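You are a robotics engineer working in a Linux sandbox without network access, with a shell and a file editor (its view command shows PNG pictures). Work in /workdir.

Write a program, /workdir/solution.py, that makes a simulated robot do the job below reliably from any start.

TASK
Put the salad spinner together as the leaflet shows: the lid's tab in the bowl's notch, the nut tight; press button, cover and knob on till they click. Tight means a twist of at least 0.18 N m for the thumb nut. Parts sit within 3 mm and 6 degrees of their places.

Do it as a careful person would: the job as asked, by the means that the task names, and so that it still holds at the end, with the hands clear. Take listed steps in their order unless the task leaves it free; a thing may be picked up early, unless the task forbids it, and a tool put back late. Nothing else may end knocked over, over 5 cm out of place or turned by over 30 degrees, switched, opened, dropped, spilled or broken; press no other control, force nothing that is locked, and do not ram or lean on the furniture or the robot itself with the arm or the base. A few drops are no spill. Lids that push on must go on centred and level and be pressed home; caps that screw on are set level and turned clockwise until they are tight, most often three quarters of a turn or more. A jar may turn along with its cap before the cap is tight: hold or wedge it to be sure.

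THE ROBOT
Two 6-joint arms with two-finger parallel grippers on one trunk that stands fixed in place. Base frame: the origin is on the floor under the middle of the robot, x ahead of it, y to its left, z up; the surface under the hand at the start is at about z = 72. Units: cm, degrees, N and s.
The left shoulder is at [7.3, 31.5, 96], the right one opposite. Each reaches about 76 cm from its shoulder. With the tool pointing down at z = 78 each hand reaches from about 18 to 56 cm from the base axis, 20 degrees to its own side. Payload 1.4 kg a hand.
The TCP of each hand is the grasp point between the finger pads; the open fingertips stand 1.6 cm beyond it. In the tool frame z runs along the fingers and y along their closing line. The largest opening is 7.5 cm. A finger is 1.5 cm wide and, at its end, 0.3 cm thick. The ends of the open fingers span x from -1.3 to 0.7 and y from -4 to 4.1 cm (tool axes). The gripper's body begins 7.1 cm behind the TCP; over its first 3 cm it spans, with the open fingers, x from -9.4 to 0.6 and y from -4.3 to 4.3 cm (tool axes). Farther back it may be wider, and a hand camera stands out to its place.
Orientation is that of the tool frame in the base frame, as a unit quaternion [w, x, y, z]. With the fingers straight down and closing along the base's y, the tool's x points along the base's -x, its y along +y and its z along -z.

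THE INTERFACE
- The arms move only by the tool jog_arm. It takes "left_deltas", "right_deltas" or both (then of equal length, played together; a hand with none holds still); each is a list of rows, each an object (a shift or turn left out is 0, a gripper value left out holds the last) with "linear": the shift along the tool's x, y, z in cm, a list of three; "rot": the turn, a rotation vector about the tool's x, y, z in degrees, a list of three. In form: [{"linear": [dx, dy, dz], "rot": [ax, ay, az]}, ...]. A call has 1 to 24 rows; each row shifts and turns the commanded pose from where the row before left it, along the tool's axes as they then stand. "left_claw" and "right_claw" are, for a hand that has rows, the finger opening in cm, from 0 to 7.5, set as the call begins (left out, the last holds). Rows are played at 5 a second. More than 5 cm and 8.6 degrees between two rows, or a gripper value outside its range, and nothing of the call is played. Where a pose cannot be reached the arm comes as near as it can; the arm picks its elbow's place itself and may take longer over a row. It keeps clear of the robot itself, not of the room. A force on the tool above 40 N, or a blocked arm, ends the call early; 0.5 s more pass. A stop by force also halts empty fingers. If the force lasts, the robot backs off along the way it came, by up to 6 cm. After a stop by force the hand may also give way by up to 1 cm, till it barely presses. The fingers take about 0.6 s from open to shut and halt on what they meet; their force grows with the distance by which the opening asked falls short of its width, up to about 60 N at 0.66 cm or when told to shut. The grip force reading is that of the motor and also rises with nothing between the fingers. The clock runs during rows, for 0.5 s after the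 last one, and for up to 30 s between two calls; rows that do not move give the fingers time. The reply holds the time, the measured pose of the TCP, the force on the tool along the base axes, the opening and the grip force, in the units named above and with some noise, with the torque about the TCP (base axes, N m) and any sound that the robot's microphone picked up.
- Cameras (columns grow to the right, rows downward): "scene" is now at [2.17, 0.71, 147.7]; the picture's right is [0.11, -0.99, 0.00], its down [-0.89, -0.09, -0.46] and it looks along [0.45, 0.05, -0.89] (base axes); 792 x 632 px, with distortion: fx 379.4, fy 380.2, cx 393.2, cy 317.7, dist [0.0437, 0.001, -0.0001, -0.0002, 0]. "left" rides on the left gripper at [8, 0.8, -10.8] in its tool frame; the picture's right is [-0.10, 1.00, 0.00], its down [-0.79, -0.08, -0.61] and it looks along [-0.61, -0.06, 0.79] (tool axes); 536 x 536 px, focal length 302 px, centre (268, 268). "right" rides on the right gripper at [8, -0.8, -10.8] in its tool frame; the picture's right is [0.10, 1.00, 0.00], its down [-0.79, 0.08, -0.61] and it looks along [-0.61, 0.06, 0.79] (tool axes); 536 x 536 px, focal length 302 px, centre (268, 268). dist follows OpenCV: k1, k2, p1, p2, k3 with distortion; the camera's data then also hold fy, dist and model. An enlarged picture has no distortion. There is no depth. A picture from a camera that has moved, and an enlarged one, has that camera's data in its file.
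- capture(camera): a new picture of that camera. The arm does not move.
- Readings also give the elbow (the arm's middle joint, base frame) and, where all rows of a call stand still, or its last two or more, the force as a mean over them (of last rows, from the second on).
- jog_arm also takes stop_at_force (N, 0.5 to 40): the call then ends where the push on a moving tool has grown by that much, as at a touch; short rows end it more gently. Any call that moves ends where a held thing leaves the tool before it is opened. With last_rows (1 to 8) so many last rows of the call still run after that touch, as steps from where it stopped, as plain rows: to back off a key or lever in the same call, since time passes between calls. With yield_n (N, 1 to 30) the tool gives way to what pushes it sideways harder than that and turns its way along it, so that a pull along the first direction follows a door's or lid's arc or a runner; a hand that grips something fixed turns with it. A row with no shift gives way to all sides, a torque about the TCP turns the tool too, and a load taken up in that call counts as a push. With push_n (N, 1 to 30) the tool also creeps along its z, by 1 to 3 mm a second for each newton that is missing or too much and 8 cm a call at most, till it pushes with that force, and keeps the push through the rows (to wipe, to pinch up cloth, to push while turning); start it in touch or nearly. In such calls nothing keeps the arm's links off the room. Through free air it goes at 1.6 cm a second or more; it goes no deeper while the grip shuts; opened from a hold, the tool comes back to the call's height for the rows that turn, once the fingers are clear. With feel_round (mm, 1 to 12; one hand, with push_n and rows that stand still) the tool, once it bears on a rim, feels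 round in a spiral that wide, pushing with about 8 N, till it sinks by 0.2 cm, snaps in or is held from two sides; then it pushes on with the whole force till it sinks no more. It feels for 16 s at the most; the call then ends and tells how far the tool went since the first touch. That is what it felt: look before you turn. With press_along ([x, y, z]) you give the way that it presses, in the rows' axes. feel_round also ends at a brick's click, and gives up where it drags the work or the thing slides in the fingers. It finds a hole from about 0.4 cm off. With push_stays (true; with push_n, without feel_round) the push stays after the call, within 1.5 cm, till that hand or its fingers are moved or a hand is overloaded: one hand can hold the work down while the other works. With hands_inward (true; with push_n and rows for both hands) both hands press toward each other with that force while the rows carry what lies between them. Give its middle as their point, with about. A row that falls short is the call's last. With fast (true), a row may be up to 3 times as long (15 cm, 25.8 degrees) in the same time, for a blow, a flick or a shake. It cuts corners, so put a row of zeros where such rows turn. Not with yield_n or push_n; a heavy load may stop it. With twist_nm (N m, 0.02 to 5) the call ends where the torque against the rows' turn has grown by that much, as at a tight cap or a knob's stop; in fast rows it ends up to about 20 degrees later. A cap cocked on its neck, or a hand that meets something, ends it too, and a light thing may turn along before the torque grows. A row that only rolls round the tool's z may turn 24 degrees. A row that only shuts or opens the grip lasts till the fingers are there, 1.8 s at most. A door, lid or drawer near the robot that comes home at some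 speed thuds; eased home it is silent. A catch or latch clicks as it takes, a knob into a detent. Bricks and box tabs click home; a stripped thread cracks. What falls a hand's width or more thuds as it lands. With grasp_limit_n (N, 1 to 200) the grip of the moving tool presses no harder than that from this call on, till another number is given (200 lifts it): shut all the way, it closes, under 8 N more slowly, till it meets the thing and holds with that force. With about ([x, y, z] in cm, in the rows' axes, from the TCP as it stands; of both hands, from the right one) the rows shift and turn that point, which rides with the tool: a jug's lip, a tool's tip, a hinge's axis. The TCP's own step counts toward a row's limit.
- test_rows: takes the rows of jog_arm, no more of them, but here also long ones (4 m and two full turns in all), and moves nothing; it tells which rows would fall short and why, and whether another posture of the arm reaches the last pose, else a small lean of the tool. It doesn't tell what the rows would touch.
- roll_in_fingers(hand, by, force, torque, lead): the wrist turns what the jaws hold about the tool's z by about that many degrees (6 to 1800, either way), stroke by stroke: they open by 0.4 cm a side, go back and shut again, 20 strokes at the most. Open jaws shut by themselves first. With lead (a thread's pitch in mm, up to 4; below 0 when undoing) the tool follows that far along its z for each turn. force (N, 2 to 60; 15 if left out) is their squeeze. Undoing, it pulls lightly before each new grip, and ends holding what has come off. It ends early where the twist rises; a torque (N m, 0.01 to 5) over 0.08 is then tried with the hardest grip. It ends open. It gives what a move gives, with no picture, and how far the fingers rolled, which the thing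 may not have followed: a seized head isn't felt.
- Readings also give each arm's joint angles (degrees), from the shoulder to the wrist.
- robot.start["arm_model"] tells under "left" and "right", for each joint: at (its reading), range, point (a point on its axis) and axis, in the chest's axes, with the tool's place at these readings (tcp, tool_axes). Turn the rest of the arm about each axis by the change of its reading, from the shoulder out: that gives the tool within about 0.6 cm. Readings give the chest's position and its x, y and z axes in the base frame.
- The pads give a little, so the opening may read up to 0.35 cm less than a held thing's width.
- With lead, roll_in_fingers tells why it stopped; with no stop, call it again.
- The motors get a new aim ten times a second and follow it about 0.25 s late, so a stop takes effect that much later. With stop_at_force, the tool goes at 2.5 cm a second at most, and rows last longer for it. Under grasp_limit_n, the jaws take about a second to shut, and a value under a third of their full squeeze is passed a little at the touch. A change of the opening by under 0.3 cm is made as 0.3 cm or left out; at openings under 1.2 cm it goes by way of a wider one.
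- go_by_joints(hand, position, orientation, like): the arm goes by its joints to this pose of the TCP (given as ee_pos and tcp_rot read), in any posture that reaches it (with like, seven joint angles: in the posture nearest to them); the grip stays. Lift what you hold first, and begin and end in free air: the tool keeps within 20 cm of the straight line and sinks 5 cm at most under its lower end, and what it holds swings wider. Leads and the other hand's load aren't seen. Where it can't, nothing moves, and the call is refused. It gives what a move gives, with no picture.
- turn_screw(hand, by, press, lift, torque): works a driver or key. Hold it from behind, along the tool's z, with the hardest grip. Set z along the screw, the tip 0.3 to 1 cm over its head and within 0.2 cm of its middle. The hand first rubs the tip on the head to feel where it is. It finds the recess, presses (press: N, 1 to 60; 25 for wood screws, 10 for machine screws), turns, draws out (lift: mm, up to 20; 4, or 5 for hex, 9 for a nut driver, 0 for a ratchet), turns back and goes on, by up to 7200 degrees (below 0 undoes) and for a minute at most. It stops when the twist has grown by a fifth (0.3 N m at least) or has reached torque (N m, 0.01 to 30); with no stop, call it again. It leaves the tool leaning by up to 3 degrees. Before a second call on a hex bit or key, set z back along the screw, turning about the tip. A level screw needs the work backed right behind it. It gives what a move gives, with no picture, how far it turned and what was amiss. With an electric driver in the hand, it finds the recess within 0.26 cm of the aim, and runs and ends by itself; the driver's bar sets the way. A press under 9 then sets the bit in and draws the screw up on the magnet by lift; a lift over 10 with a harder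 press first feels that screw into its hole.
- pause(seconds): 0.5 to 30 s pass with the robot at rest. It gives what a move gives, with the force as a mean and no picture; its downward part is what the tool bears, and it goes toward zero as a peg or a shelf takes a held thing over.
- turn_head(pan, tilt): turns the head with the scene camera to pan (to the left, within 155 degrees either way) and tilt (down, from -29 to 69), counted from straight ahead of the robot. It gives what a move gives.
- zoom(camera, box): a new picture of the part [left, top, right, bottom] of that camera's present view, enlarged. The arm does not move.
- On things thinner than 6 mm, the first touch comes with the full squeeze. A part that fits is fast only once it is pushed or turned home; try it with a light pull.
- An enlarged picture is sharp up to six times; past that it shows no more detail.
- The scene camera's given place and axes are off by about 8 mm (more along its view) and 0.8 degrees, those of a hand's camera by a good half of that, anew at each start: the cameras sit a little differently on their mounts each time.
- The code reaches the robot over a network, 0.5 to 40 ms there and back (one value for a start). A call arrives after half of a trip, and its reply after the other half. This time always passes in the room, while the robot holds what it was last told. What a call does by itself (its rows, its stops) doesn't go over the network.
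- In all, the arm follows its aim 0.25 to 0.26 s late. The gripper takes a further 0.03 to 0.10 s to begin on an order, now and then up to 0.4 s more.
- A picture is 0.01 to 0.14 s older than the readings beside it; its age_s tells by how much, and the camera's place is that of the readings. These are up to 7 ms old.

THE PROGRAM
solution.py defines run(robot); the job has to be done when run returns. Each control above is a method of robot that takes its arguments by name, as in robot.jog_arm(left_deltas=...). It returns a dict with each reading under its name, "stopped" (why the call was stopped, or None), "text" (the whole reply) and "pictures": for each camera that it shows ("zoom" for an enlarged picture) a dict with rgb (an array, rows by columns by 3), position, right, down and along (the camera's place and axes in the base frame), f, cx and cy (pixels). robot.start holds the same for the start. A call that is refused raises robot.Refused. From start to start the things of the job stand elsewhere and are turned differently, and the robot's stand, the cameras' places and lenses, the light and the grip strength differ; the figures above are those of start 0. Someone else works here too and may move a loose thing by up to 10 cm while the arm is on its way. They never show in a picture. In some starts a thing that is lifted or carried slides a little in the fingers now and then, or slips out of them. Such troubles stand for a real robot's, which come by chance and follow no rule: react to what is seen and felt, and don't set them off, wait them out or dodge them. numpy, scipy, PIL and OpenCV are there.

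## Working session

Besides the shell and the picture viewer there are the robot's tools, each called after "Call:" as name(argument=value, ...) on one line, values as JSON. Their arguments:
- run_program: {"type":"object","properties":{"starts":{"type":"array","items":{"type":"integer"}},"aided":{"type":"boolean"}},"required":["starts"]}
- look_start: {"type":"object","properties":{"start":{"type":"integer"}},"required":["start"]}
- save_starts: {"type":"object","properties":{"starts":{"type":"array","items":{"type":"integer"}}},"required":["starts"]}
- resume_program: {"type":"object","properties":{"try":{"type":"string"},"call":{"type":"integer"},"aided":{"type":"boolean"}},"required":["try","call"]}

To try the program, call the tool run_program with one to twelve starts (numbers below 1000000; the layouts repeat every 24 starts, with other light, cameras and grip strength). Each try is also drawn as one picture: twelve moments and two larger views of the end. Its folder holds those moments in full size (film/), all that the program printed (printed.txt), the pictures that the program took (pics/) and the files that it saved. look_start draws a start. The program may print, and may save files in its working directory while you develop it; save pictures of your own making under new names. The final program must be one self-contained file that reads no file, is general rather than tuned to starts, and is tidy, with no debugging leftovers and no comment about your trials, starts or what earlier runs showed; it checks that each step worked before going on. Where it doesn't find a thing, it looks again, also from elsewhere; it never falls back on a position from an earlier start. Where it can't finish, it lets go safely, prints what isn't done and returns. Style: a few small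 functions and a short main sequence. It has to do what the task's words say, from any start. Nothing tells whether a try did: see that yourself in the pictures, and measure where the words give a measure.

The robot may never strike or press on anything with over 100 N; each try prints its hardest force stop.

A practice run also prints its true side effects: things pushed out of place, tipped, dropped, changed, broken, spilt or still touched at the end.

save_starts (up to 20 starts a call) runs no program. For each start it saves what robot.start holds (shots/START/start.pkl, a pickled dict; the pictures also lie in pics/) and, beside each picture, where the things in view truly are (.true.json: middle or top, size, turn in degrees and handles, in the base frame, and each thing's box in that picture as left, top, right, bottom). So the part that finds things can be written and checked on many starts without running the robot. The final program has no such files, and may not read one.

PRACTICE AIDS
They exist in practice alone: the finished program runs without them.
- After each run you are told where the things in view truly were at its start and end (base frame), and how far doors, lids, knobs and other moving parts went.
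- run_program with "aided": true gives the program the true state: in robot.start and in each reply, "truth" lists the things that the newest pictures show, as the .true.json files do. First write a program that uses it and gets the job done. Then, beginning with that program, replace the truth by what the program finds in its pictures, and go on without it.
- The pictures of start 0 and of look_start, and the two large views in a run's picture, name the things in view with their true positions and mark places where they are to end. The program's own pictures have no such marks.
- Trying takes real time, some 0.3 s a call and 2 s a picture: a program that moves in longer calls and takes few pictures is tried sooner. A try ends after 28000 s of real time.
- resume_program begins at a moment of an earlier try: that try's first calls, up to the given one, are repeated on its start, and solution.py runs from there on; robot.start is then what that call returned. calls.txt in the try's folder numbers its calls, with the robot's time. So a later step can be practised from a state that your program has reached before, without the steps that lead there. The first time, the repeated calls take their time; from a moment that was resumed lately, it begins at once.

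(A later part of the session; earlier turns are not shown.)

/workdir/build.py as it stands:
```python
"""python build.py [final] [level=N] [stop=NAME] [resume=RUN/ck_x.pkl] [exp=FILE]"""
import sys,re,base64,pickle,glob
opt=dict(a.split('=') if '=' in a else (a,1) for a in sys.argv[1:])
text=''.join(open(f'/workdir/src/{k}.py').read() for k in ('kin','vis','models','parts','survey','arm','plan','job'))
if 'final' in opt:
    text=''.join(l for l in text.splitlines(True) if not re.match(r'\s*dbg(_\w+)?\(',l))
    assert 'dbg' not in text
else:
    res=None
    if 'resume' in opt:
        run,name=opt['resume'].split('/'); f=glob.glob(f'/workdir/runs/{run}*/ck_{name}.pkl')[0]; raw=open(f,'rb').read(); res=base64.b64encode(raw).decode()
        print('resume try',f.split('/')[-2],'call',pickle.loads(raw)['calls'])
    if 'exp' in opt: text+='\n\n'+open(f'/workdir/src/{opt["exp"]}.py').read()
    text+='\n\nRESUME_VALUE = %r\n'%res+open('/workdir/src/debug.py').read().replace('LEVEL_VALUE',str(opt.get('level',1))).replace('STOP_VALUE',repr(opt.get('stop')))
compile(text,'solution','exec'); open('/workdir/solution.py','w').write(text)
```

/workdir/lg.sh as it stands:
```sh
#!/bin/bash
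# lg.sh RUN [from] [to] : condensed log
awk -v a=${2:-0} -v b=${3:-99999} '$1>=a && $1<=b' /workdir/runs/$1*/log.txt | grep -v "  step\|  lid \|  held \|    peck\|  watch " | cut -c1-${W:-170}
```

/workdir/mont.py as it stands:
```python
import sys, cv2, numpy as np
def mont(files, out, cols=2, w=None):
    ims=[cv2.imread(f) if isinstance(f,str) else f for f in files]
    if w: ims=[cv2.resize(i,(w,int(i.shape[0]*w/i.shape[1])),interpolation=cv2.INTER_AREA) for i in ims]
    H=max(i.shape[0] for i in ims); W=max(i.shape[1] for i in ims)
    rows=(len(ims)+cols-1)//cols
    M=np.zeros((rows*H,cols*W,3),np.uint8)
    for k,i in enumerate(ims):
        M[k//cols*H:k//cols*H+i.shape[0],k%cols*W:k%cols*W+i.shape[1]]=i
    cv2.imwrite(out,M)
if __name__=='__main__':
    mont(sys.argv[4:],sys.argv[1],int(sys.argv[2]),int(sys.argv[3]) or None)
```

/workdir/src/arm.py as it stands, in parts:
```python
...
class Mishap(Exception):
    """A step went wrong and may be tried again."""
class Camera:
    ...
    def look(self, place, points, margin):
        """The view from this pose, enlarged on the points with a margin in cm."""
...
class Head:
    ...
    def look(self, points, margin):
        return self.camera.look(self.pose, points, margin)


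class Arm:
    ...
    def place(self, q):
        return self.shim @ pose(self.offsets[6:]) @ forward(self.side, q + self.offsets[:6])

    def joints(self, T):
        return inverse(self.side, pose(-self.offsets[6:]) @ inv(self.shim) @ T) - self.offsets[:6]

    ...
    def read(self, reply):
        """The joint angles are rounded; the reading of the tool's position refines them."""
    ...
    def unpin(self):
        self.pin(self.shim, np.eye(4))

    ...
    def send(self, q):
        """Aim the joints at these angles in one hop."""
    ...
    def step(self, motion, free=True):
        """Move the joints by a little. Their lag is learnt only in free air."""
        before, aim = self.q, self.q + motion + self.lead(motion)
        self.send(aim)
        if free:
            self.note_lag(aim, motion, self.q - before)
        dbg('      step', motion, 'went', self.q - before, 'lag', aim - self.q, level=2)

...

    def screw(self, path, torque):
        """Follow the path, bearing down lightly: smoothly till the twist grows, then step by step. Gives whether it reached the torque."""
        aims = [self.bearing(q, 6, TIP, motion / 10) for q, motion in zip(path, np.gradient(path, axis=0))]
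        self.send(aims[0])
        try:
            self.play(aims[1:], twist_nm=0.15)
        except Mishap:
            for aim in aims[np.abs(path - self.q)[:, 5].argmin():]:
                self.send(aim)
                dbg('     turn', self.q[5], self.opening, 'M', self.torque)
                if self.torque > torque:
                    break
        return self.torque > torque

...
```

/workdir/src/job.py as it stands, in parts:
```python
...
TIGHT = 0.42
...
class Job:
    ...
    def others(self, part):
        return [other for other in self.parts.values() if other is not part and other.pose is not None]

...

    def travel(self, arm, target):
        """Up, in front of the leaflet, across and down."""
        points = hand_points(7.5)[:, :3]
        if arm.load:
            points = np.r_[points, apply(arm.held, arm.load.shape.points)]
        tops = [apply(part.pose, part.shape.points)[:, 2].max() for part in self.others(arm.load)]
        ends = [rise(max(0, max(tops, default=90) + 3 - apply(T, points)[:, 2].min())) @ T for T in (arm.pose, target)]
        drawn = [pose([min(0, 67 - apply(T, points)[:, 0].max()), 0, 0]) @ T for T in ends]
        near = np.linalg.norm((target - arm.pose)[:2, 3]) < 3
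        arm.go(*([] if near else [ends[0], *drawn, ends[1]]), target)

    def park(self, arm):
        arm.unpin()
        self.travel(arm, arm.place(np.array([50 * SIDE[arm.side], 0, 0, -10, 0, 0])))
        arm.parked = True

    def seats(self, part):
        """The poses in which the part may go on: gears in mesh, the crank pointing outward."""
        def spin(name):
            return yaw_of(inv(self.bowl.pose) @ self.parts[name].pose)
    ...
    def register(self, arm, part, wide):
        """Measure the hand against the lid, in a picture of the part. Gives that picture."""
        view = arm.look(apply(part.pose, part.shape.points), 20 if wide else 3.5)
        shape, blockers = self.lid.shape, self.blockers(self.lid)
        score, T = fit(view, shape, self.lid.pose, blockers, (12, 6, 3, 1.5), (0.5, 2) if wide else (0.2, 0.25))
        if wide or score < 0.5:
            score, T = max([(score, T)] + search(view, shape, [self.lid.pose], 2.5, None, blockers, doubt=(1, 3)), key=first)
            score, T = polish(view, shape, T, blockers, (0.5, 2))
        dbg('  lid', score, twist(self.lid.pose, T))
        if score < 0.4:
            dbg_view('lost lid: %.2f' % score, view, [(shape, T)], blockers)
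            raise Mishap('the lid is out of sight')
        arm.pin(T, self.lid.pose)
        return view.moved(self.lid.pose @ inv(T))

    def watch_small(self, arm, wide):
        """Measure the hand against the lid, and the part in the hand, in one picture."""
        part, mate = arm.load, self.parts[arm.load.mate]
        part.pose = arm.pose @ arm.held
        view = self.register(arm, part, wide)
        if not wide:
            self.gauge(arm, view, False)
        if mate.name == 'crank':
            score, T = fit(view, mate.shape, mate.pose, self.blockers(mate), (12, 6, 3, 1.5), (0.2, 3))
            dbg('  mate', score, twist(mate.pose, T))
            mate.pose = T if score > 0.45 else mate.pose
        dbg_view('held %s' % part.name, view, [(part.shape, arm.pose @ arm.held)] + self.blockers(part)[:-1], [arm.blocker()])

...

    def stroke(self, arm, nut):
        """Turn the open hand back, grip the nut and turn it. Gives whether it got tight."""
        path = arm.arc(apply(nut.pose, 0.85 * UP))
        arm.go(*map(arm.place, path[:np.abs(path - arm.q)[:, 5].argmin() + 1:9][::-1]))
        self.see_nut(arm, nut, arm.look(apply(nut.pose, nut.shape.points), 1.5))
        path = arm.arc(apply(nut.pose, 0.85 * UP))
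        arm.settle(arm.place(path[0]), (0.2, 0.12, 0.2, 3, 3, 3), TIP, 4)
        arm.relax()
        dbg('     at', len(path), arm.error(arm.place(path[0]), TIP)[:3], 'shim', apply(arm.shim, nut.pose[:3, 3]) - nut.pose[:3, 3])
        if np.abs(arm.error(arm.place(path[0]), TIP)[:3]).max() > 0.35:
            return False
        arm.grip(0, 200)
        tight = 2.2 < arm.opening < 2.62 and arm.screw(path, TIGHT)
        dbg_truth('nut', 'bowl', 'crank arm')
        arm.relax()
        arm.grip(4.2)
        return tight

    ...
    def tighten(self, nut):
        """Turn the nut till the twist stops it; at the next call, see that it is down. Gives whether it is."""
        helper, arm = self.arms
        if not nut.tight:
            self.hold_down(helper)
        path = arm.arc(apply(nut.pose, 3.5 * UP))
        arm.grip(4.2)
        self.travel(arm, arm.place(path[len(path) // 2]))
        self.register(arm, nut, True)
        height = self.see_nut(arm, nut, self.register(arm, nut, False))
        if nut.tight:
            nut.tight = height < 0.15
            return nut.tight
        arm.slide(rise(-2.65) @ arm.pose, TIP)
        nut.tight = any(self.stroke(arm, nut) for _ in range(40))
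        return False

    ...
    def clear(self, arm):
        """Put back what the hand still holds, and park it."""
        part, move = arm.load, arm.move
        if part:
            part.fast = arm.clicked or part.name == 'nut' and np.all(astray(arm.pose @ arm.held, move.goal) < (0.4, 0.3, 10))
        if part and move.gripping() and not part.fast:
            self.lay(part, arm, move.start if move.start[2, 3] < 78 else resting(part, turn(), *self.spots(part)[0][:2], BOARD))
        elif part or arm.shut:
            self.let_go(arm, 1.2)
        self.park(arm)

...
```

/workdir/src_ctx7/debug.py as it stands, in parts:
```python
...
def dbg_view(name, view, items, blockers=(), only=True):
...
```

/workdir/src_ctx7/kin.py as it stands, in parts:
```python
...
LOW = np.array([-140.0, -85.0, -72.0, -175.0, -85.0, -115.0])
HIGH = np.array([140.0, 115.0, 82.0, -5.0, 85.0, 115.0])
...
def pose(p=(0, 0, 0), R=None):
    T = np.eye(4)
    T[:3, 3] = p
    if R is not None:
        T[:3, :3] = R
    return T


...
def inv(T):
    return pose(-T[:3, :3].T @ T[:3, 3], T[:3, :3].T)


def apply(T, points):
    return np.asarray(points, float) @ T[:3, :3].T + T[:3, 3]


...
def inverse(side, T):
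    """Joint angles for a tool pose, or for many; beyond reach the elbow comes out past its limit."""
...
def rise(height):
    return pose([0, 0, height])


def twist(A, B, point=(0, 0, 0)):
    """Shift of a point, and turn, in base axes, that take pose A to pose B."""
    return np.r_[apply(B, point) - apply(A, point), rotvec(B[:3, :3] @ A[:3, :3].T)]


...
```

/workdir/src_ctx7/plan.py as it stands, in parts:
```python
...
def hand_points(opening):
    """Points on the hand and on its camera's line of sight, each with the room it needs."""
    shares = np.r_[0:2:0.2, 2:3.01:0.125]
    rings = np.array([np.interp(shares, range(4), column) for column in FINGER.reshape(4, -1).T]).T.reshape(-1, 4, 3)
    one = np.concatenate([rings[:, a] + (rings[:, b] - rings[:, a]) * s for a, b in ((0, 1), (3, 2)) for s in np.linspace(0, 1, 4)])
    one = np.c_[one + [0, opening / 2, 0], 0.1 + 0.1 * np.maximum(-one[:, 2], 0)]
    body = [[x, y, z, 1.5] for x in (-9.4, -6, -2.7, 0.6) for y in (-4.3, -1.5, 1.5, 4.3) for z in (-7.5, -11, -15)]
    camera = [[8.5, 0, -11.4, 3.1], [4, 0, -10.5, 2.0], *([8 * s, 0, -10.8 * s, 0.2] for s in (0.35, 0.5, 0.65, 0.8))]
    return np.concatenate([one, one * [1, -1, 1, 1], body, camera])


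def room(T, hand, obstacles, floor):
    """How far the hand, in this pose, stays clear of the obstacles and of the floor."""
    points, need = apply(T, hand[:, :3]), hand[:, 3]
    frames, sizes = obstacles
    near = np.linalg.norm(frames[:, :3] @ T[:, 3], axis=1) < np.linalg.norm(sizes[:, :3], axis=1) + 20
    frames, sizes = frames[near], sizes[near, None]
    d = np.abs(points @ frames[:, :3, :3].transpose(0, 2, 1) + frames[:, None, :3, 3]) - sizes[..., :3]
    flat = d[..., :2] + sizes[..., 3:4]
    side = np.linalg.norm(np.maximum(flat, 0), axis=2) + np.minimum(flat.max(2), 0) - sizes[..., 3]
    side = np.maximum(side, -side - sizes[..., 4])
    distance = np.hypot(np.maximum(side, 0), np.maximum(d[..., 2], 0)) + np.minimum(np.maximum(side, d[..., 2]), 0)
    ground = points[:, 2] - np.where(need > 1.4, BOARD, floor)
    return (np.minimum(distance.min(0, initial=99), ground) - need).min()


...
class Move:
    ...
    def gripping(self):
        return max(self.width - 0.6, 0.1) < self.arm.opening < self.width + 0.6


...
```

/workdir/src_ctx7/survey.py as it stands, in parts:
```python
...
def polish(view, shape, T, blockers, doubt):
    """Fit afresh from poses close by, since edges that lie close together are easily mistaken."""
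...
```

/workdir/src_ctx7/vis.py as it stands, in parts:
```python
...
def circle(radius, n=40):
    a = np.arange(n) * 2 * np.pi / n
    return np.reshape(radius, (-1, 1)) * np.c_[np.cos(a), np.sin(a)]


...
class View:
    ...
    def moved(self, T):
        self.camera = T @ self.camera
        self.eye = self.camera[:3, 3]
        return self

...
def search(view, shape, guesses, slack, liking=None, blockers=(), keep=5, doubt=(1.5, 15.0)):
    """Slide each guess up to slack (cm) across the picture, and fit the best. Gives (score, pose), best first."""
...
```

View /workdir/v/a.png

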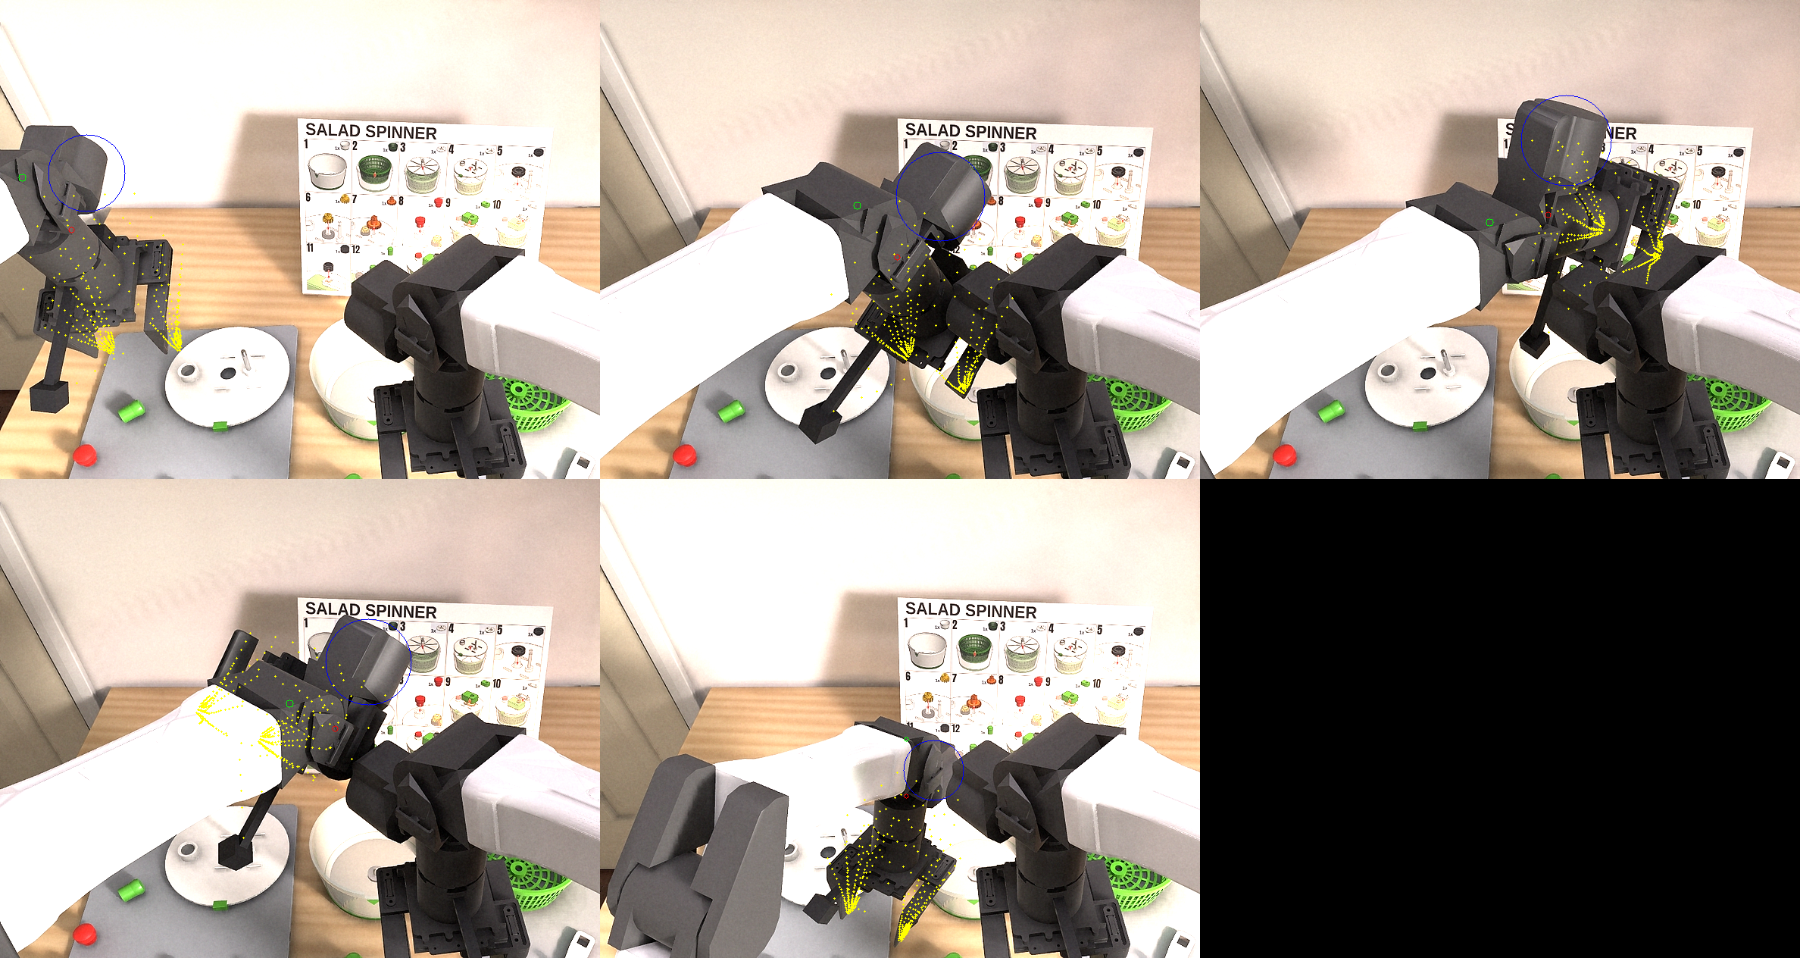

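```bash
cd /workdir && cat an23.py; python - <<'EOF'
def edit(p,*pairs):
    s=open(p).read()
    for a,b in pairs:
        assert s.count(a)==1,(a,s.count(a))
        s=s.replace(a,b)
    open(p,'w').write(s)
open('/workdir/ed.py','w').write('''def edit(p,*pairs):
    p='/workdir/src/'+p+'.py'; s=open(p).read()
    for a,b in pairs:
        assert s.count(a)==1,(a,s.count(a))
        s=s.replace(a,b)
    open(p,'w').write(s)
''')
import sys; sys.path.insert(0,'/workdir')
from ed import edit
edit('plan',
('''    """Points on the hand and on its camera's line of sight, each with the room it needs."""''','''    """Points on the hand, its wrist's motor and its camera's line of sight, each with the room it needs."""'''),
('''    return np.concatenate([one, one * [1, -1, 1, 1], body, camera])''','''    wrist = [[x - 4.4, y, -16.6, 4.0] for x, y in circle(6.3, 12)[3:10]]
    return np.concatenate([one, one * [1, -1, 1, 1], body, camera, wrist])'''),
('''axis=1) + 20
''','''axis=1) + 24
'''))
s=open('/workdir/src/job.py').read()
a=s.index("    def travel(self"); b=s.index("    def park(self")
s=s[:a]+'''    def travel(self, arm, target):
        """Up, in front of the leaflet, across and down."""
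        points = hand_points(7.5)
        if arm.load:
            points = np.r_[points, np.pad(apply(arm.held, arm.load.shape.points), ((0, 0), (0, 1)))]
        top = max((apply(part.pose, part.shape.points)[:, 2].max() for part in self.others(arm.load)), default=90)

        def raised(T):
            return rise(max(0, top + 3 - (apply(T, points[:, :3])[:, 2] - points[:, 3] / 2).min())) @ T

        def drawn(T):
            return pose([min(0, 67 - apply(T, points[:, :3])[:, 0].max()), 0, 0]) @ raised(T)

        ends = np.clip(arm.joints(np.array([drawn(arm.pose), drawn(target)])), LOW, HIGH)
        across = [drawn(arm.place(q)) for q in np.linspace(*ends, 2 + int(np.ptp(ends, axis=0).max() / 25))]
        near = np.linalg.norm((target - arm.pose)[:2, 3]) < 3
        arm.go(*([] if near else [raised(arm.pose), *across, raised(target)]), target)

'''+s[b:]
open('/workdir/src/job.py','w').write(s)
edit('job',
('''        """Measure the hand against the lid, in a picture of the part. Gives that picture."""
        view = arm.look(apply(part.pose, part.shape.points), 20 if wide else 3.5)
        shape, blockers = self.lid.shape, self.blockers(self.lid)
        score, T = fit(view, shape, self.lid.pose, blockers, (12, 6, 3, 1.5), (0.5, 2) if wide else (0.2, 0.25))
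        if wide or score < 0.5:
            score, T = max([(score, T)] + search(view, shape, [self.lid.pose], 2.5, None, blockers, doubt=(1, 3)), key=first)
            score, T = polish(view, shape, T, blockers, (0.5, 2))
        dbg('  lid', score, twist(self.lid.pose, T))
        if score < 0.4:
            dbg_view('lost lid: %.2f' % score, view, [(shape, T)], blockers)
            raise Mishap('the lid is out of sight')
        arm.pin(T, self.lid.pose)
        return view.moved(self.lid.pose @ inv(T))
''','''        """Measure the hand against the lid, or close to the knob against the crank, in a picture of the part. Gives that picture."""
        mark = self.parts['crank'] if part.name == 'knob' and not wide else self.lid
        view = arm.look(apply(part.pose, part.shape.points), 20 if wide else 3.5 if mark is self.lid else 5)
        shape, blockers = mark.shape, self.blockers(mark)
        score, T = fit(view, shape, mark.pose, blockers, (12, 6, 3, 1.5), (0.5, 2) if wide else (0.2, 0.25))
        if wide or score < 0.5:
            score, T = max([(score, T)] + search(view, shape, [mark.pose], 2.5, None, blockers, doubt=(1, 3)), key=first)
            score, T = polish(view, shape, T, blockers, (0.5, 2))
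        dbg('  lid', score, twist(mark.pose, T))
        if score < 0.4:
            dbg_view('lost lid: %.2f' % score, view, [(shape, T)], blockers)
            raise Mishap('the %s is out of sight' % mark.name)
        arm.pin(T, mark.pose)
        return view.moved(mark.pose @ inv(T))
'''),
('''        if mate.name == 'crank':
            score''','''        if wide and mate.name == 'crank':
            score'''),
('''        if part and move.gripping() and not part.fast:
''','''        if part and move.gripping() and not part.fast:
            arm.unpin()
'''),
('''    def stroke(self, arm, nut):''','''    def stroke(self, arm, helper, nut):'''),
('''arm.screw(path, TIGHT)''','''arm.screw(path, TIGHT, helper)'''),
('''self.stroke(arm, nut)''','''self.stroke(arm, helper, nut)'''),
)
edit('arm',
('''    def screw(self, path, torque):
        """Follow the path, bearing down lightly: smoothly till the twist grows, then step by step. Gives whether it reached the torque."""''',
'''    def screw(self, path, torque, helper):
        """Follow the path, bearing down lightly: smoothly till the twist grows, then step by step. Gives whether it reached the torque.

        A stop slackens both arms, so the helping one gets its aim anew."""'''),
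('''        except Mishap:
            for aim''','''        except Mishap:
            helper.send(inverse(helper.side, helper.aim))
            for aim'''))
EOF
python an23.py 2>&1 | tail -30
```

```text
from dev import *
import sys
from multiprocessing import Pool
S=surveys(); K={**pickle.load(open('v/keep0.pkl','rb')),**pickle.load(open('v/keep12.pkl','rb'))}
class A(Arm):
    def __init__(s,side): s.side=side; s.offsets=np.zeros(9); s.shim=np.eye(4)
arms=[A('left'),A('right')]; P=make_parts(); STAND=(Shape(prism(oblong(46,96),80,90,at=(-7.5,0))),np.eye(4),None)
def lean(G): return np.degrees(np.arccos(-G[2,2]))*np.sign(G[2,0]*-1)
def desc(m): return '%s%d/%d'%(m.arm.side[0],lean(m.start@m.grip),lean(m.goal@m.grip))
def layout(k):
    t0=time.time()
    for n,p in P.items():
        t=S[k]['truth'][NAMES[n]]; T=K[k,n][0].copy(); mid=apply(T,p.shape.middle if n!='crank' else (2.6,0,1.3))
        if n=='bowl': p.pose=pose([55,round((T[1,3]-3)/5)*5+3,72])@turn(z=-90)
        elif not t['tilt']: p.pose=true_poses(n,t)[0]
        else: p.pose=pose(t['centre']-mid)@T
    line=''
    for n,p in list(P.items())[1:]:
        obs=[(q.shape,q.pose,0.5 if q.name in('bowl','basket') else None) for q in P.values() if q is not p]+[STAND]
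        seat=P[p.mate].pose@pose(p.seat); goals=[seat@turn(z=a) for a in range(0,360,30 if n=='drive plate' else p.period or 15)]
        pl=Planner(arms,p,goals,obs); start=p.pose; txt=''
        for it in range(4):
            m=pl.direct(start); c0=m.cost if m else np.inf
            if c0>3 and not p.big: m=pl.detour(start,[np.array([35,y,72.8]) for y in (25,0,-25)],min(c0,20)) or m
            if not m: txt+='--'; break
            if m.home: txt+='%s:%.1f'%(desc(m),m.cost); break
            txt+=desc(m)+'(%.0f)>'%c0; t=tilt(m.goal); rest=0 if t<45 else p.lying[0]
            start=resting(p,pose(R=rot(unit(np.cross(UP,m.goal[:3,2]))*(rest-t)))@m.goal,*apply(m.goal,p.shape.middle)[:2],72.8)
        if not m or m.cost>2 or '>' in txt: line+=' %s=%s'%(n.replace(' ','')[:6],txt)
        p.pose=seat
    return '%2d y%3d %3.0fs'%(k,P['bowl'].pose[1,3],time.time()-t0)+line
if __name__=='__main__':
    with Pool(4) as pool:
        for l in pool.map(layout,sorted(S)): print(l)
 0 y  8   3s cover=l45/45:5.3 knob=l42/-40(8)>l34/35:0.0
 1 y  3   5s cover=l45/45:3.9 crank=r0/0(7)>l40/40:0.8 knob=l47/-40(inf)>r40/40:0.0
 2 y  3   7s bush=l2/-29(6)>l29/29:0.3 cover=l10/10(inf)>r50/50:3.9 crank=r0/0(3)>l40/40:0.8 knob=l-2/0(4)>l-36/50:0.4
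 3 y -2   7s smallg=l5/-19(8)>l35/35:0.1 cover=l30/29(6)>r45/45:4.0 crank=r0/0(5)>r25/25:0.8 knob=l43/-40(inf)>r40/40:0.1
 4 y -7   3s cover=r-19/-19:4.8 knob=l18/19(inf)>l-30/54:0.9
 5 y  3   6s bush=l5/-29(6)>l29/29:0.3 cover=l45/45:3.9 crank=r19/0(6)>l40/40:0.8 knob=l-37/50:3.3
 6 y -2   3s cover=r-25/-29:5.6 crank=r25/25:2.6 knob=l45/-40(inf)>r39/40:0.1
 7 y-12   4s cover=r-17/-14:4.4 nut=r21/-10(4)>r25/25:0.0 knob=l38/40(inf)>r-41/45:0.7
 8 y-12   4s lid=l40/40:2.8 largeg=l50/50:2.3 cover=l19/19(inf)>r29/29:3.8 knob=l38/40(inf)>r-41/45:0.7
 9 y  8   4s cover=l40/40:4.5 crank=r0/0(inf)>l35/35:1.1 knob=l19/19(inf)>l-36/50:0.5
10 y -2   9s bush=l-3/-29(inf)>l35/35:0.3 button=l-35/50(inf)>l-33/40:0.1 cover=l13/10(8)>l50/50:4.7 crank=r0/0(3)>r25/25:0.5 knob=l45/-40(inf)>r39/40:0.1
11 y -2   4s cover=r-20/-19(6)>r45/45:3.5 crank=r0/0(6)>r25/25:0.8 knob=l-37/50:2.8
12 y  8   7s smallg=l-17/9(inf)>l-37/54:1.3 cover=l-29/-29:5.7 crank=r0/0(10)>l35/35:1.1 knob=l20/-19(inf)>l-36/50:1.4
13 y -2   6s cover=l33/29(7)>r45/45:4.0 crank=r0/0(4)>r25/25:0.8 nut=r21/-10(5)>r29/29:0.0 knob=l7/9(inf)>l-36/50:0.4
14 y-12   3s cover=r-17/-25:4.0 knob=l38/40(inf)>r-41/45:0.7
15 y-12   8s bush=l11/-29(4)>r40/40:0.6 largeg=l50/50:2.8 button=l-34/50(inf)>l-33/40:0.1 cover=r-21/-19:4.8 crank=r0/0(5)>r19/19:1.0 knob=l42/40(inf)>r-41/45:0.7
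16 y  3   2s cover=l46/45:5.5 knob=l-27/59:3.2
17 y -2   4s cover=r-22/-29(6)>r45/45:3.5 nut=r24/-10(6)>r29/29:0.0 knob=l43/-40(inf)>r40/40:0.1
18 y -2   6s smallg=l18/-19(9)>l35/35:0.1 cover=r45/45:5.2 crank=r10/0(4)>r25/25:0.6 knob=l46/-40(inf)>r39/40:0.1
19 y -7   4s lid=l50/50:2.2 bush=l34/10(inf)>l40/40:0.3 cover=r38/35:5.3 crank=r0/0(6)>r19/19:0.8 nut=r18/-10(5)>r24/25:0.0 knob=l20/19(inf)>l-30/54:0.9
20 y -7   3s drivep=r50/50:2.4 cover=r-40/-40:7.8 nut=r17/-10(5)>r24/25:0.0 knob=l-32/54:3.1
21 y  8   3s cover=r-13/-10(6)>l44/45:4.0 crank=r0/0(9)>r35/35:1.1 knob=l-37/50:3.7
22 y  3   3s cover=r50/50:4.2 nut=r16/-10(7)>r34/35:0.0 knob=l40/40(10)>r-36/50:0.4
23 y  3   4s bush=l1/-29(6)>l29/29:0.3 cover=l-19/-19(inf)>r50/50:4.1 crank=r0/0(6)>r29/29:1.1 knob=l21/40(5)>r-36/50:0.4
```

```bash
cd /workdir && python build.py
```

```text
(no output)
```

Call:
run_program(starts=[0,7,10,4], aided=true)

```text
start 0: the program ran to its end; ended at 1511 s after 1276 calls; force stops 0; side effects: none; picture: runs/049_start0/film.png
truly, at the start (base frame, cm): spinner basket middle [58.3, -13.9, 76.5], turned -86.0 degrees; drive plate middle [57.7, -37.8, 75.2], turned 83.0 degrees; spinner lid middle [56.4, 30.5, 76.0], turned -94.0 degrees; bearing bush middle [38.3, 24.2, 73.5], turned 130.0 degrees; small gear middle [44.7, 45.8, 73.6], turned -143.0 degrees; large gear middle [38.6, 40.0, 74.6], turned -15.0 degrees; crank arm middle [37.7, -18.6, 73.8], turned -67.0 degrees; brake button middle [31.4, 53.1, 73.2], turned 22.0 degrees; gear cover middle [39.3, 8.0, 73.6], turned -77.0 degrees; thumb nut middle [41.0, -39.6, 73.5], turned -150.0 degrees; crank knob middle [57.4, 45.3, 74.0], turned 139.0 degrees; right drying board middle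 [54.4, -24.1, 72.4], turned -86.0 degrees; left drying board middle [52.4, 35.8, 72.4], turned -94.0 degrees
truly, at the end (base frame, cm): spinner basket middle [54.9, 7.7, 76.6], turned -69.0 degrees; spinner lid middle [54.6, 7.7, 84.4], turned -91.0 degrees; bearing bush middle [54.8, 7.7, 82.3], turned 62.0 degrees; small gear middle [54.9, 7.7, 83.9], turned -143.0 degrees; large gear middle [54.8, 4.2, 84.8], turned -98.0 degrees; crank arm middle [54.2, 1.7, 87.0], turned -103.0 degrees; brake button middle [54.9, 13.7, 83.5], turned 15.0 degrees; gear cover middle [54.8, 5.6, 83.8], turned -90.0 degrees; thumb nut middle [54.8, 4.2, 87.3], turned -164.0 degrees; crank knob middle [53.6, -1.2, 88.2], turned 31.0 degrees
cover: the lid is out of sight; trying again
cover: the left arm stopped (left hand): the arm was blocked; the commanded pose is now the measured one; trying again
crank: it does not sit right; trying again
The spinner is together.
real time 1761 s, cpu 172 s, calls 1276

start 7: the program ran to its end; ended at 176 s after 127 calls; force stops 0; side effects: none; picture: runs/049_start7/film.png
truly, at the start (base frame, cm): spinner basket middle [57.0, -33.0, 76.5], turned -90.0 degrees; drive plate middle [54.3, -53.4, 75.2], turned 2.0 degrees; spinner lid middle [58.0, 15.7, 76.0], turned -88.0 degrees; bearing bush middle [41.0, 6.0, 73.5], turned -76.0 degrees; small gear middle [44.1, 13.1, 73.6], turned -85.0 degrees; large gear middle [42.3, 22.7, 74.6], turned -88.0 degrees; crank arm middle [40.1, -38.0, 74.1], turned -49.0 degrees; brake button middle [45.5, 31.6, 74.0], turned -86.0 degrees; gear cover middle [35.1, -24.9, 74.0], turned 51.0 degrees; thumb nut middle [37.1, -55.6, 73.3], turned -63.0 degrees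; crank knob middle [64.2, 29.9, 74.0], turned -133.0 degrees; left drying board middle [53.6, 20.6, 72.4], turned -88.0 degrees; spinner bowl middle [55.0, -12.0, 76.9], turned -90.0 degrees; right drying board middle [52.5, -43.0, 72.4], turned -90.0 degrees
truly, at the end (base frame, cm): spinner basket middle [57.0, -33.0, 76.5], turned -90.0 degrees; drive plate middle [54.3, -53.4, 75.2], turned 2.0 degrees; spinner lid middle [58.0, 15.7, 76.0], turned -88.0 degrees; bearing bush middle [41.0, 6.0, 73.5], turned -76.0 degrees; small gear middle [44.1, 13.1, 73.6], turned -85.0 degrees; large gear middle [42.3, 22.7, 74.6], turned -88.0 degrees; crank arm middle [40.1, -38.0, 74.1], turned -49.0 degrees; brake button middle [45.5, 31.6, 74.0], turned -86.0 degrees; gear cover middle [35.1, -24.9, 74.0], turned 51.0 degrees; thumb nut middle [37.1, -55.6, 73.3], turned -63.0 degrees; crank knob middle [64.2, 29.9, 74.0], turned -133.0 degrees; right drying board middle [52.5, -43.0, 72.4], turned -90.0 degrees
basket: it is not where it was; trying again
basket: it is not where it was; trying again
basket: it is not where it was; trying again
basket: it is not where it was; trying again
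basket: it is not where it was; trying again
basket: it is not where it was; trying again
basket: it is not where it was; trying again
basket: it is not where it was; trying again
Stopped: no way was found to mount the basket
Not done: basket, drive plate, lid, bush, small gear, large gear, button, cover, crank, nut, knob, tightening the nut
real time 132 s, cpu 33 s, calls 127

start 10: the program ran to its end; ended at 506 s after 413 calls; force stops 0; side effects: none; picture: runs/049_start10/film.png
truly, at the start (base frame, cm): spinner basket middle [55.0, -22.9, 76.5], turned -91.0 degrees; drive plate middle [62.7, -43.9, 75.2], turned 155.0 degrees; spinner lid middle [55.8, 19.9, 76.0], turned -89.0 degrees; bearing bush middle [36.0, 12.1, 73.1], turned 132.0 degrees; small gear middle [42.8, 18.6, 73.6], turned 121.0 degrees; large gear middle [39.7, 30.0, 74.6], turned -91.0 degrees; crank arm middle [39.2, -22.8, 74.1], turned 142.0 degrees; brake button middle [42.8, 46.0, 73.2], turned 43.0 degrees; gear cover middle [35.4, -11.5, 74.0], turned 4.0 degrees; thumb nut middle [36.2, -38.8, 73.5], turned -36.0 degrees; crank knob middle [61.7, 33.6, 74.0], turned 73.0 degrees; right drying board middle [50.4, -32.9, 72.4], turned -91.0 degrees; left drying board middle [51.5, 24.9, 72.4], turned -89.0 degrees
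truly, at the end (base frame, cm): spinner basket middle [54.9, -2.1, 76.6], turned -66.0 degrees; drive plate middle [54.9, -2.2, 82.1], turned -150.0 degrees; spinner lid middle [54.7, -2.1, 84.4], turned -91.0 degrees; bearing bush middle [34.5, 1.8, 72.7], turned 78.0 degrees; small gear middle [42.8, 18.6, 73.6], turned 121.0 degrees; large gear middle [39.7, 30.0, 74.6], turned -91.0 degrees; crank arm middle [39.2, -22.8, 74.1], turned 142.0 degrees; brake button middle [42.8, 46.0, 73.2], turned 43.0 degrees; gear cover middle [35.4, -11.5, 74.0], turned 4.0 degrees; thumb nut middle [36.2, -38.8, 73.5], turned -36.0 degrees; crank knob middle [61.7, 33.6, 74.0], turned 73.0 degrees; right drying board middle [50.4, -32.9, 72.4], turned -91.0 degrees
basket: it has slipped; trying again
bush: it is not where it was; trying again
bush: it is not where it was; trying again
bush: it is not where it was; trying again
bush: it is not where it was; trying again
bush: it is not where it was; trying again
bush: it is not where it was; trying again
bush: it is not where it was; trying again
Stopped: no way was found to mount the bush
Not done: bush, small gear, large gear, button, cover, crank, nut, knob, tightening the nut
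real time 351 s, cpu 63 s, calls 413

start 4: the program ran to its end; ended at 437 s after 386 calls; force stops 0; side effects: none; picture: runs/049_start4/film.png
truly, at the start (base frame, cm): spinner basket middle [58.3, -29.1, 76.5], turned -92.0 degrees; drive plate middle [61.3, -51.0, 75.2], turned 43.0 degrees; spinner lid middle [57.1, 18.4, 76.0], turned -83.0 degrees; bearing bush middle [40.5, 11.2, 73.5], turned -11.0 degrees; small gear middle [38.9, 30.7, 73.6], turned 14.0 degrees; large gear middle [38.7, 21.7, 74.6], turned -100.0 degrees; crank arm middle [38.0, -33.9, 73.8], turned -88.0 degrees; brake button middle [46.0, 33.8, 74.0], turned 62.0 degrees; gear cover middle [43.0, -23.2, 74.4], turned -6.0 degrees; thumb nut middle [36.7, -56.3, 72.7], turned -163.0 degrees; crank knob middle [55.9, 37.3, 74.0], turned 167.0 degrees; left drying board middle [52.2, 22.9, 72.4], turned -83.0 degrees; spinner bowl middle [55.0, -7.0, 76.9], turned -90.0 degrees; right drying board middle [53.5, -38.9, 72.4], turned -92.0 degrees
truly, at the end (base frame, cm): spinner basket middle [55.0, -7.0, 76.6], turned -69.0 degrees; drive plate middle [55.0, -7.0, 82.1], turned 90.0 degrees; spinner lid middle [54.8, -7.0, 84.4], turned -90.0 degrees; bearing bush middle [40.5, 11.2, 73.5], turned -11.0 degrees; small gear middle [38.9, 30.7, 73.6], turned 14.0 degrees; large gear middle [38.7, 21.7, 74.6], turned -100.0 degrees; crank arm middle [38.0, -33.9, 73.8], turned -88.0 degrees; brake button middle [46.0, 33.8, 74.0], turned 62.0 degrees; gear cover middle [43.0, -23.2, 74.4], turned -6.0 degrees; thumb nut middle [36.7, -56.3, 72.7], turned -163.0 degrees; crank knob middle [56.0, 37.6, 74.0], turned 91.0 degrees
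bush: it is not where it was; trying again
bush: it is not where it was; trying again
bush: it is not where it was; trying again
bush: it is not where it was; trying again
bush: it is not where it was; trying again
bush: it is not where it was; trying again
bush: it is not where it was; trying again
bush: it is not where it was; trying again
Stopped: no way was found to mount the bush
Not done: bush, small gear, large gear, button, cover, crank, nut, knob, tightening the nut
real time 305 s, cpu 55 s, calls 386
```

```bash
cd /workdir; W=200 ./lg.sh 049_start7 20 70 | grep -v "find \|learn"; echo; W=200 ./lg.sh 049_start4 270 310; echo; W=200 ./lg.sh 049_start10 50 330 | grep -v "align\|PECK" | tail -50; python - <<'EOF'
import glob,cv2,sys
sys.path.insert(0,'/workdir')
from mont import mont
fs=[]
for r,pat in (('7','sight_basket'),('4','sight_bush'),('10','sight_bush'),('10','watch_basket')):
    f=sorted(glob.glob(f'/workdir/runs/049_start{r}/v*{pat}*'))
    fs+=f[:3] if r!='10' or 'watch' in pat else f[2:5]
ims=[cv2.resize(cv2.imread(f),(400,400)) for f in fs]
mont(ims,'/workdir/v/a.png',3)
EOF
```

```text
  36   30   lens 0.85 [ 0.5   0.29 -0.03  0.25  0.04 -0.14]
  37   30   bowl 0.68 (56.74 -15.02 75.90 t5.9 y-89.6)
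  40   34   lens 0.89 [ 0.01 -0.   -0.03  0.09  0.03 -0.04]
  41   34   bowl 0.72 (53.38 -11.79 70.28 t1.6 y-85.6)
  44   38   lens 0.83 [-0.   -0.    0.02  0.04  0.05 -0.03]
  45   38   bowl 0.72 (51.07 -10.27 67.69 t7.0 y-88.7)
  51   53   lens 0.80 [ 0.33 -0.17 -0.18 -0.2   0.05  0.17]
  52   53   bowl 0.73 (55.17 -7.45 72.43 t2.2 y-92.7)
  55   56   lens 0.80 [-0.    0.   -0.02 -0.11  0.08  0.09]
  56   56   bowl 0.74 (53.39 -11.50 72.10 t0.9 y-89.6)
  59   59   lens 0.88 [-0.    0.   -0.   -0.07  0.06  0.03]
  60   59   bowl 0.79 (54.12 -12.42 72.25 t0.1 y-88.1)
  62   65 == checkpoint survey real 65 cpu 17
  63   65   track bowl 0.09 [-0.03  0.91 -0.2  -0.    0.31  0.  ]
  64   65   track bowl 0.76 [-1.04  4.59 -0.   -0.02 -0.11  0.  ]
  65   65   plan basket right home cost 0.01 q [ 11.64  45.2   -9.11 -58.28   1.05   4.34] [ 39.73  52.9  -23.57 -51.49   1.23   4.68] grip [-2.42  7.86  7.87]
  69   74   sight basket 0.29 (56.87 -37.12 71.03 t1.9 y0.4) [ 0.68 -3.7  -1.78 -1.51 -1.17  0.  ]
  69   74   MISHAP basket it is not where it was

 272  280   sight bush 0.68 (40.52 11.37 72.52 t0.4 y-0.5) [ 0.   -0.05  0.04 -0.02 -0.02  0.  ]
 276  283   sight bush 0.50 (40.60 11.35 72.55 t0.3 y-0.9) [ 0.08 -0.02  0.03 -0.15 -0.08  0.  ]
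 276  283   MISHAP bush it is not where it was
 280  291   track lid 0.80 [ 0.    0.    0.   -0.    0.02 -0.18]
 281  291   refind bush 0.94 (40.93 11.56 72.83 t0.1 y0.3)
 281  291   plan bush left home cost 0.32 q [ -26.26   31.62   46.63 -118.05   -4.66   -1.09] [-36.94  56.41 -29.97 -66.06   1.81   6.77] grip [-0.67  0.39  1.93]
 286  301   sight bush 0.74 (40.44 11.43 72.38 t0.5 y-4.1) [-0.71 -0.2  -0.02  0.15  0.57 -0.  ]
 290  305   sight bush 0.73 (40.48 11.36 72.44 t0.5 y-0.1) [ 0.04 -0.07  0.06  0.02 -0.02 -0.  ]
 294  308   sight bush 0.46 (40.57 11.36 72.54 t0.3 y-3.1) [ 0.08 -0.01  0.09 -0.14 -0.18  0.  ]
 294  308   MISHAP bush it is not where it was
 298  316   track lid 0.80 [ 0.   -0.   -0.    0.12  0.01 -0.1 ]
 299  316   refind bush 0.94 (40.92 11.57 72.84 t0.3 y0.3)
 299  316   plan bush left home cost 0.32 q [ -26.33   31.58   46.35 -117.45   -4.55   -1.18] [-36.94  56.42 -29.98 -66.05   1.81   6.77] grip [-0.67  0.39  1.93]
 304  326   sight bush 0.77 (40.41 11.45 72.36 t0.6 y-0.7) [-0.74 -0.18 -0.04 -0.12  0.46  0.  ]
 308  330   sight bush 0.64 (40.49 11.33 72.50 t0.4 y0.4) [ 0.09 -0.12  0.14 -0.09 -0.19  0.  ]

 168  180   sight drive plate 0.75 (62.88 -43.68 73.53 t0.6 y65.3) [-0.   -0.01  0.02  0.25 -0.14 -0.03]
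 169  182   at grip [-0.05  0.04 -0.   -0.79 -0.56  0.35]
 171  185   gripped 1.50 want 1.54 [-0.08  0.05 -0.15 -0.79 -0.45  0.35]
 173  187 == checkpoint held drive plate real 146 cpu 30
 192  202   down [-0.13 -0.04  0.05  0.3   0.35  0.15]
 192  202 == checkpoint down drive plate real 162 cpu 31
 200  214   INSPECT drive plate 0.79 (55.21 -1.79 80.77 t0.1 y120.1) [0.12 0.   0.12] yaw 0.09
 200  214    TRUTH plate [54.9, -2.2, 82.1] t0 y-150.0
 200  214 == checkpoint drive plate real 169 cpu 32
 201  214   track drive plate 0.79 [ 0.05 -0.1  -0.16 -0.07 -0.07 -0.01]
 202  214   refind lid 0.83 (56.28 20.30 73.93 t0.0 y-89.3)
 202  214   plan lid left home cost 0.16 q [-12.09  43.47  11.13 -94.26 -12.33 -13.13] [-36.59  52.24 -26.74 -66.2    2.86   5.27] grip [ 3.07 -0.67  3.23]
 207  226   sight lid 0.79 (56.21 20.23 73.56 t0.3 y-88.9) [-0.06 -0.07 -0.37  0.29  0.12  0.33]
 211  231   sight lid 0.78 (56.19 20.12 73.55 t0.3 y-88.9) [-0.02 -0.1  -0.01 -0.02 -0.04  0.01]
 215  235   sight lid 0.78 (56.21 20.17 73.51 t0.1 y-89.0) [ 0.02  0.05 -0.04 -0.13 -0.04 -0.09]
 216  237   at grip [-0.05 -0.03 -0.04  0.47 -0.68  0.15]
 218  240   gripped 0.67 want 0.76 [-0.1  -0.08 -0.14  0.4  -0.54  0.18]
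 220  242 == checkpoint held lid real 190 cpu 38
 246  261   down [-0.15 -0.04  0.04 -0.37 -0.   -0.54]
 246  261 == checkpoint down lid real 211 cpu 40
 254  273   INSPECT lid 0.81 (55.21 -1.74 82.31 t0.0 y-90.5) [0.14 0.02 0.01] yaw -0.55
 254  273    TRUTH lid [54.7, -2.1, 84.4] t0 y-91.0
 254  273 == checkpoint lid real 218 cpu 41
 255  273   track lid 0.81 [-0.15  0.06  0.01  0.    0.01 -0.55]
 256  273   refind bush 0.80 (36.43 12.43 73.03 t27.3 y0.0)
 257  273   plan bush left to (34.50 2.00 72.80 t0.0 y-60.0) cost 2.14 q [-33.22  32.49  29.34 -74.84  11.34  32.46] [-47.24  62.37 -24.65 -28.88   0.72 -12.36] grip [0.45 0.   2.08]
 262  287   sight bush 0.93 (36.56 12.41 72.48 t30.4 y-1.5) [ 0.08 -0.04 -0.45 -2.29 -3.31 -1.44]
 266  291   sight bush 0.90 (36.56 12.36 72.42 t31.1 y-1.6) [ 0.   -0.05 -0.06 -0.25 -0.72 -0.16]
 270  294   sight bush 0.87 (36.56 12.32 72.40 t31.2 y1.3) [ 0.   -0.05 -0.02  0.1  -0.05  0.06]
 271  295   at grip [-0.02  0.09  0.04  0.51 -1.25 -0.41]
 273  299   gripped 3.01 want 3.20 [-0.04  0.06 -0.01  0.48 -1.18 -0.46]
 276  300 == checkpoint held bush real 238 cpu 47
 285  313   laid (34.47 1.96 72.03 t0.5 y-60.3) lowest 72.02
 293  326   track lid 0.82 [ 0.01  0.   -0.   -0.01 -0.1  -0.54]
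 294  326   refind bush 0.94 (34.78 2.15 72.13 t0.8 y-58.2)
 294  326   plan bush left home cost 0.29 q [ -45.02   31.87   45.33 -117.37   -0.03    1.39] [-33.47  48.18 -14.75 -74.27   0.86   2.87] grip [-0.75 -0.2   1.93]
 299  336   sight bush 0.64 (34.67 1.76 71.97 t0.3 y-60.2) [ 0.01 -0.39 -0.44 -0.97 -0.17  0.  ]
 303  340   sight bush 0.59 (34.52 1.63 71.94 t0.4 y-61.8) [-0.15 -0.13 -0.03 -0.08  0.14 -0.  ]
 306  342   sight bush 0.44 (34.63 1.77 71.92 t0.4 y-59.1) [ 0.11  0.14 -0.02  0.03 -0.01 -0.  ]
 306  342   MISHAP bush it is not where it was
 310  351   track lid 0.82 [-0.   -0.   -0.   -0.    0.02 -0.54]
 311  351   refind bush 0.94 (34.79 2.14 72.11 t0.3 y-58.5)
 311  351   plan bush left home cost 0.29 q [ -44.68   31.93   45.86 -118.5    -0.8     1.2 ] [-33.47  48.17 -14.74 -74.28   0.86   2.87] grip [-0.75 -0.2   1.93]
 316  362   sight bush 0.64 (34.73 1.83 71.99 t0.3 y-59.0) [ 0.06 -0.3  -0.41 -0.22 -0.08  0.  ]
 320  366   sight bush 0.58 (34.60 1.74 71.93 t0.2 y-57.6) [-0.13 -0.09 -0.06  0.07 -0.06 -0.  ]
 323  368   sight bush 0.42 (34.59 1.72 71.91 t0.4 y-59.4) [-0.01 -0.02 -0.02 -0.17  0.12  0.  ]
 323  368   MISHAP bush it is not where it was
 327  377   track lid 0.82 [ 0.   -0.   -0.   -0.   -0.1  -0.54]
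 328  377   refind bush 0.94 (34.82 2.15 72.06 t0.2 y-58.6)
 328  377   plan bush left home cost 0.29 q [ -44.83   31.96   46.1  -119.01   -0.5     1.02] [-33.47  48.18 -14.75 -74.27   0.86   2.87] grip [-0.75 -0.2   1.93]
```

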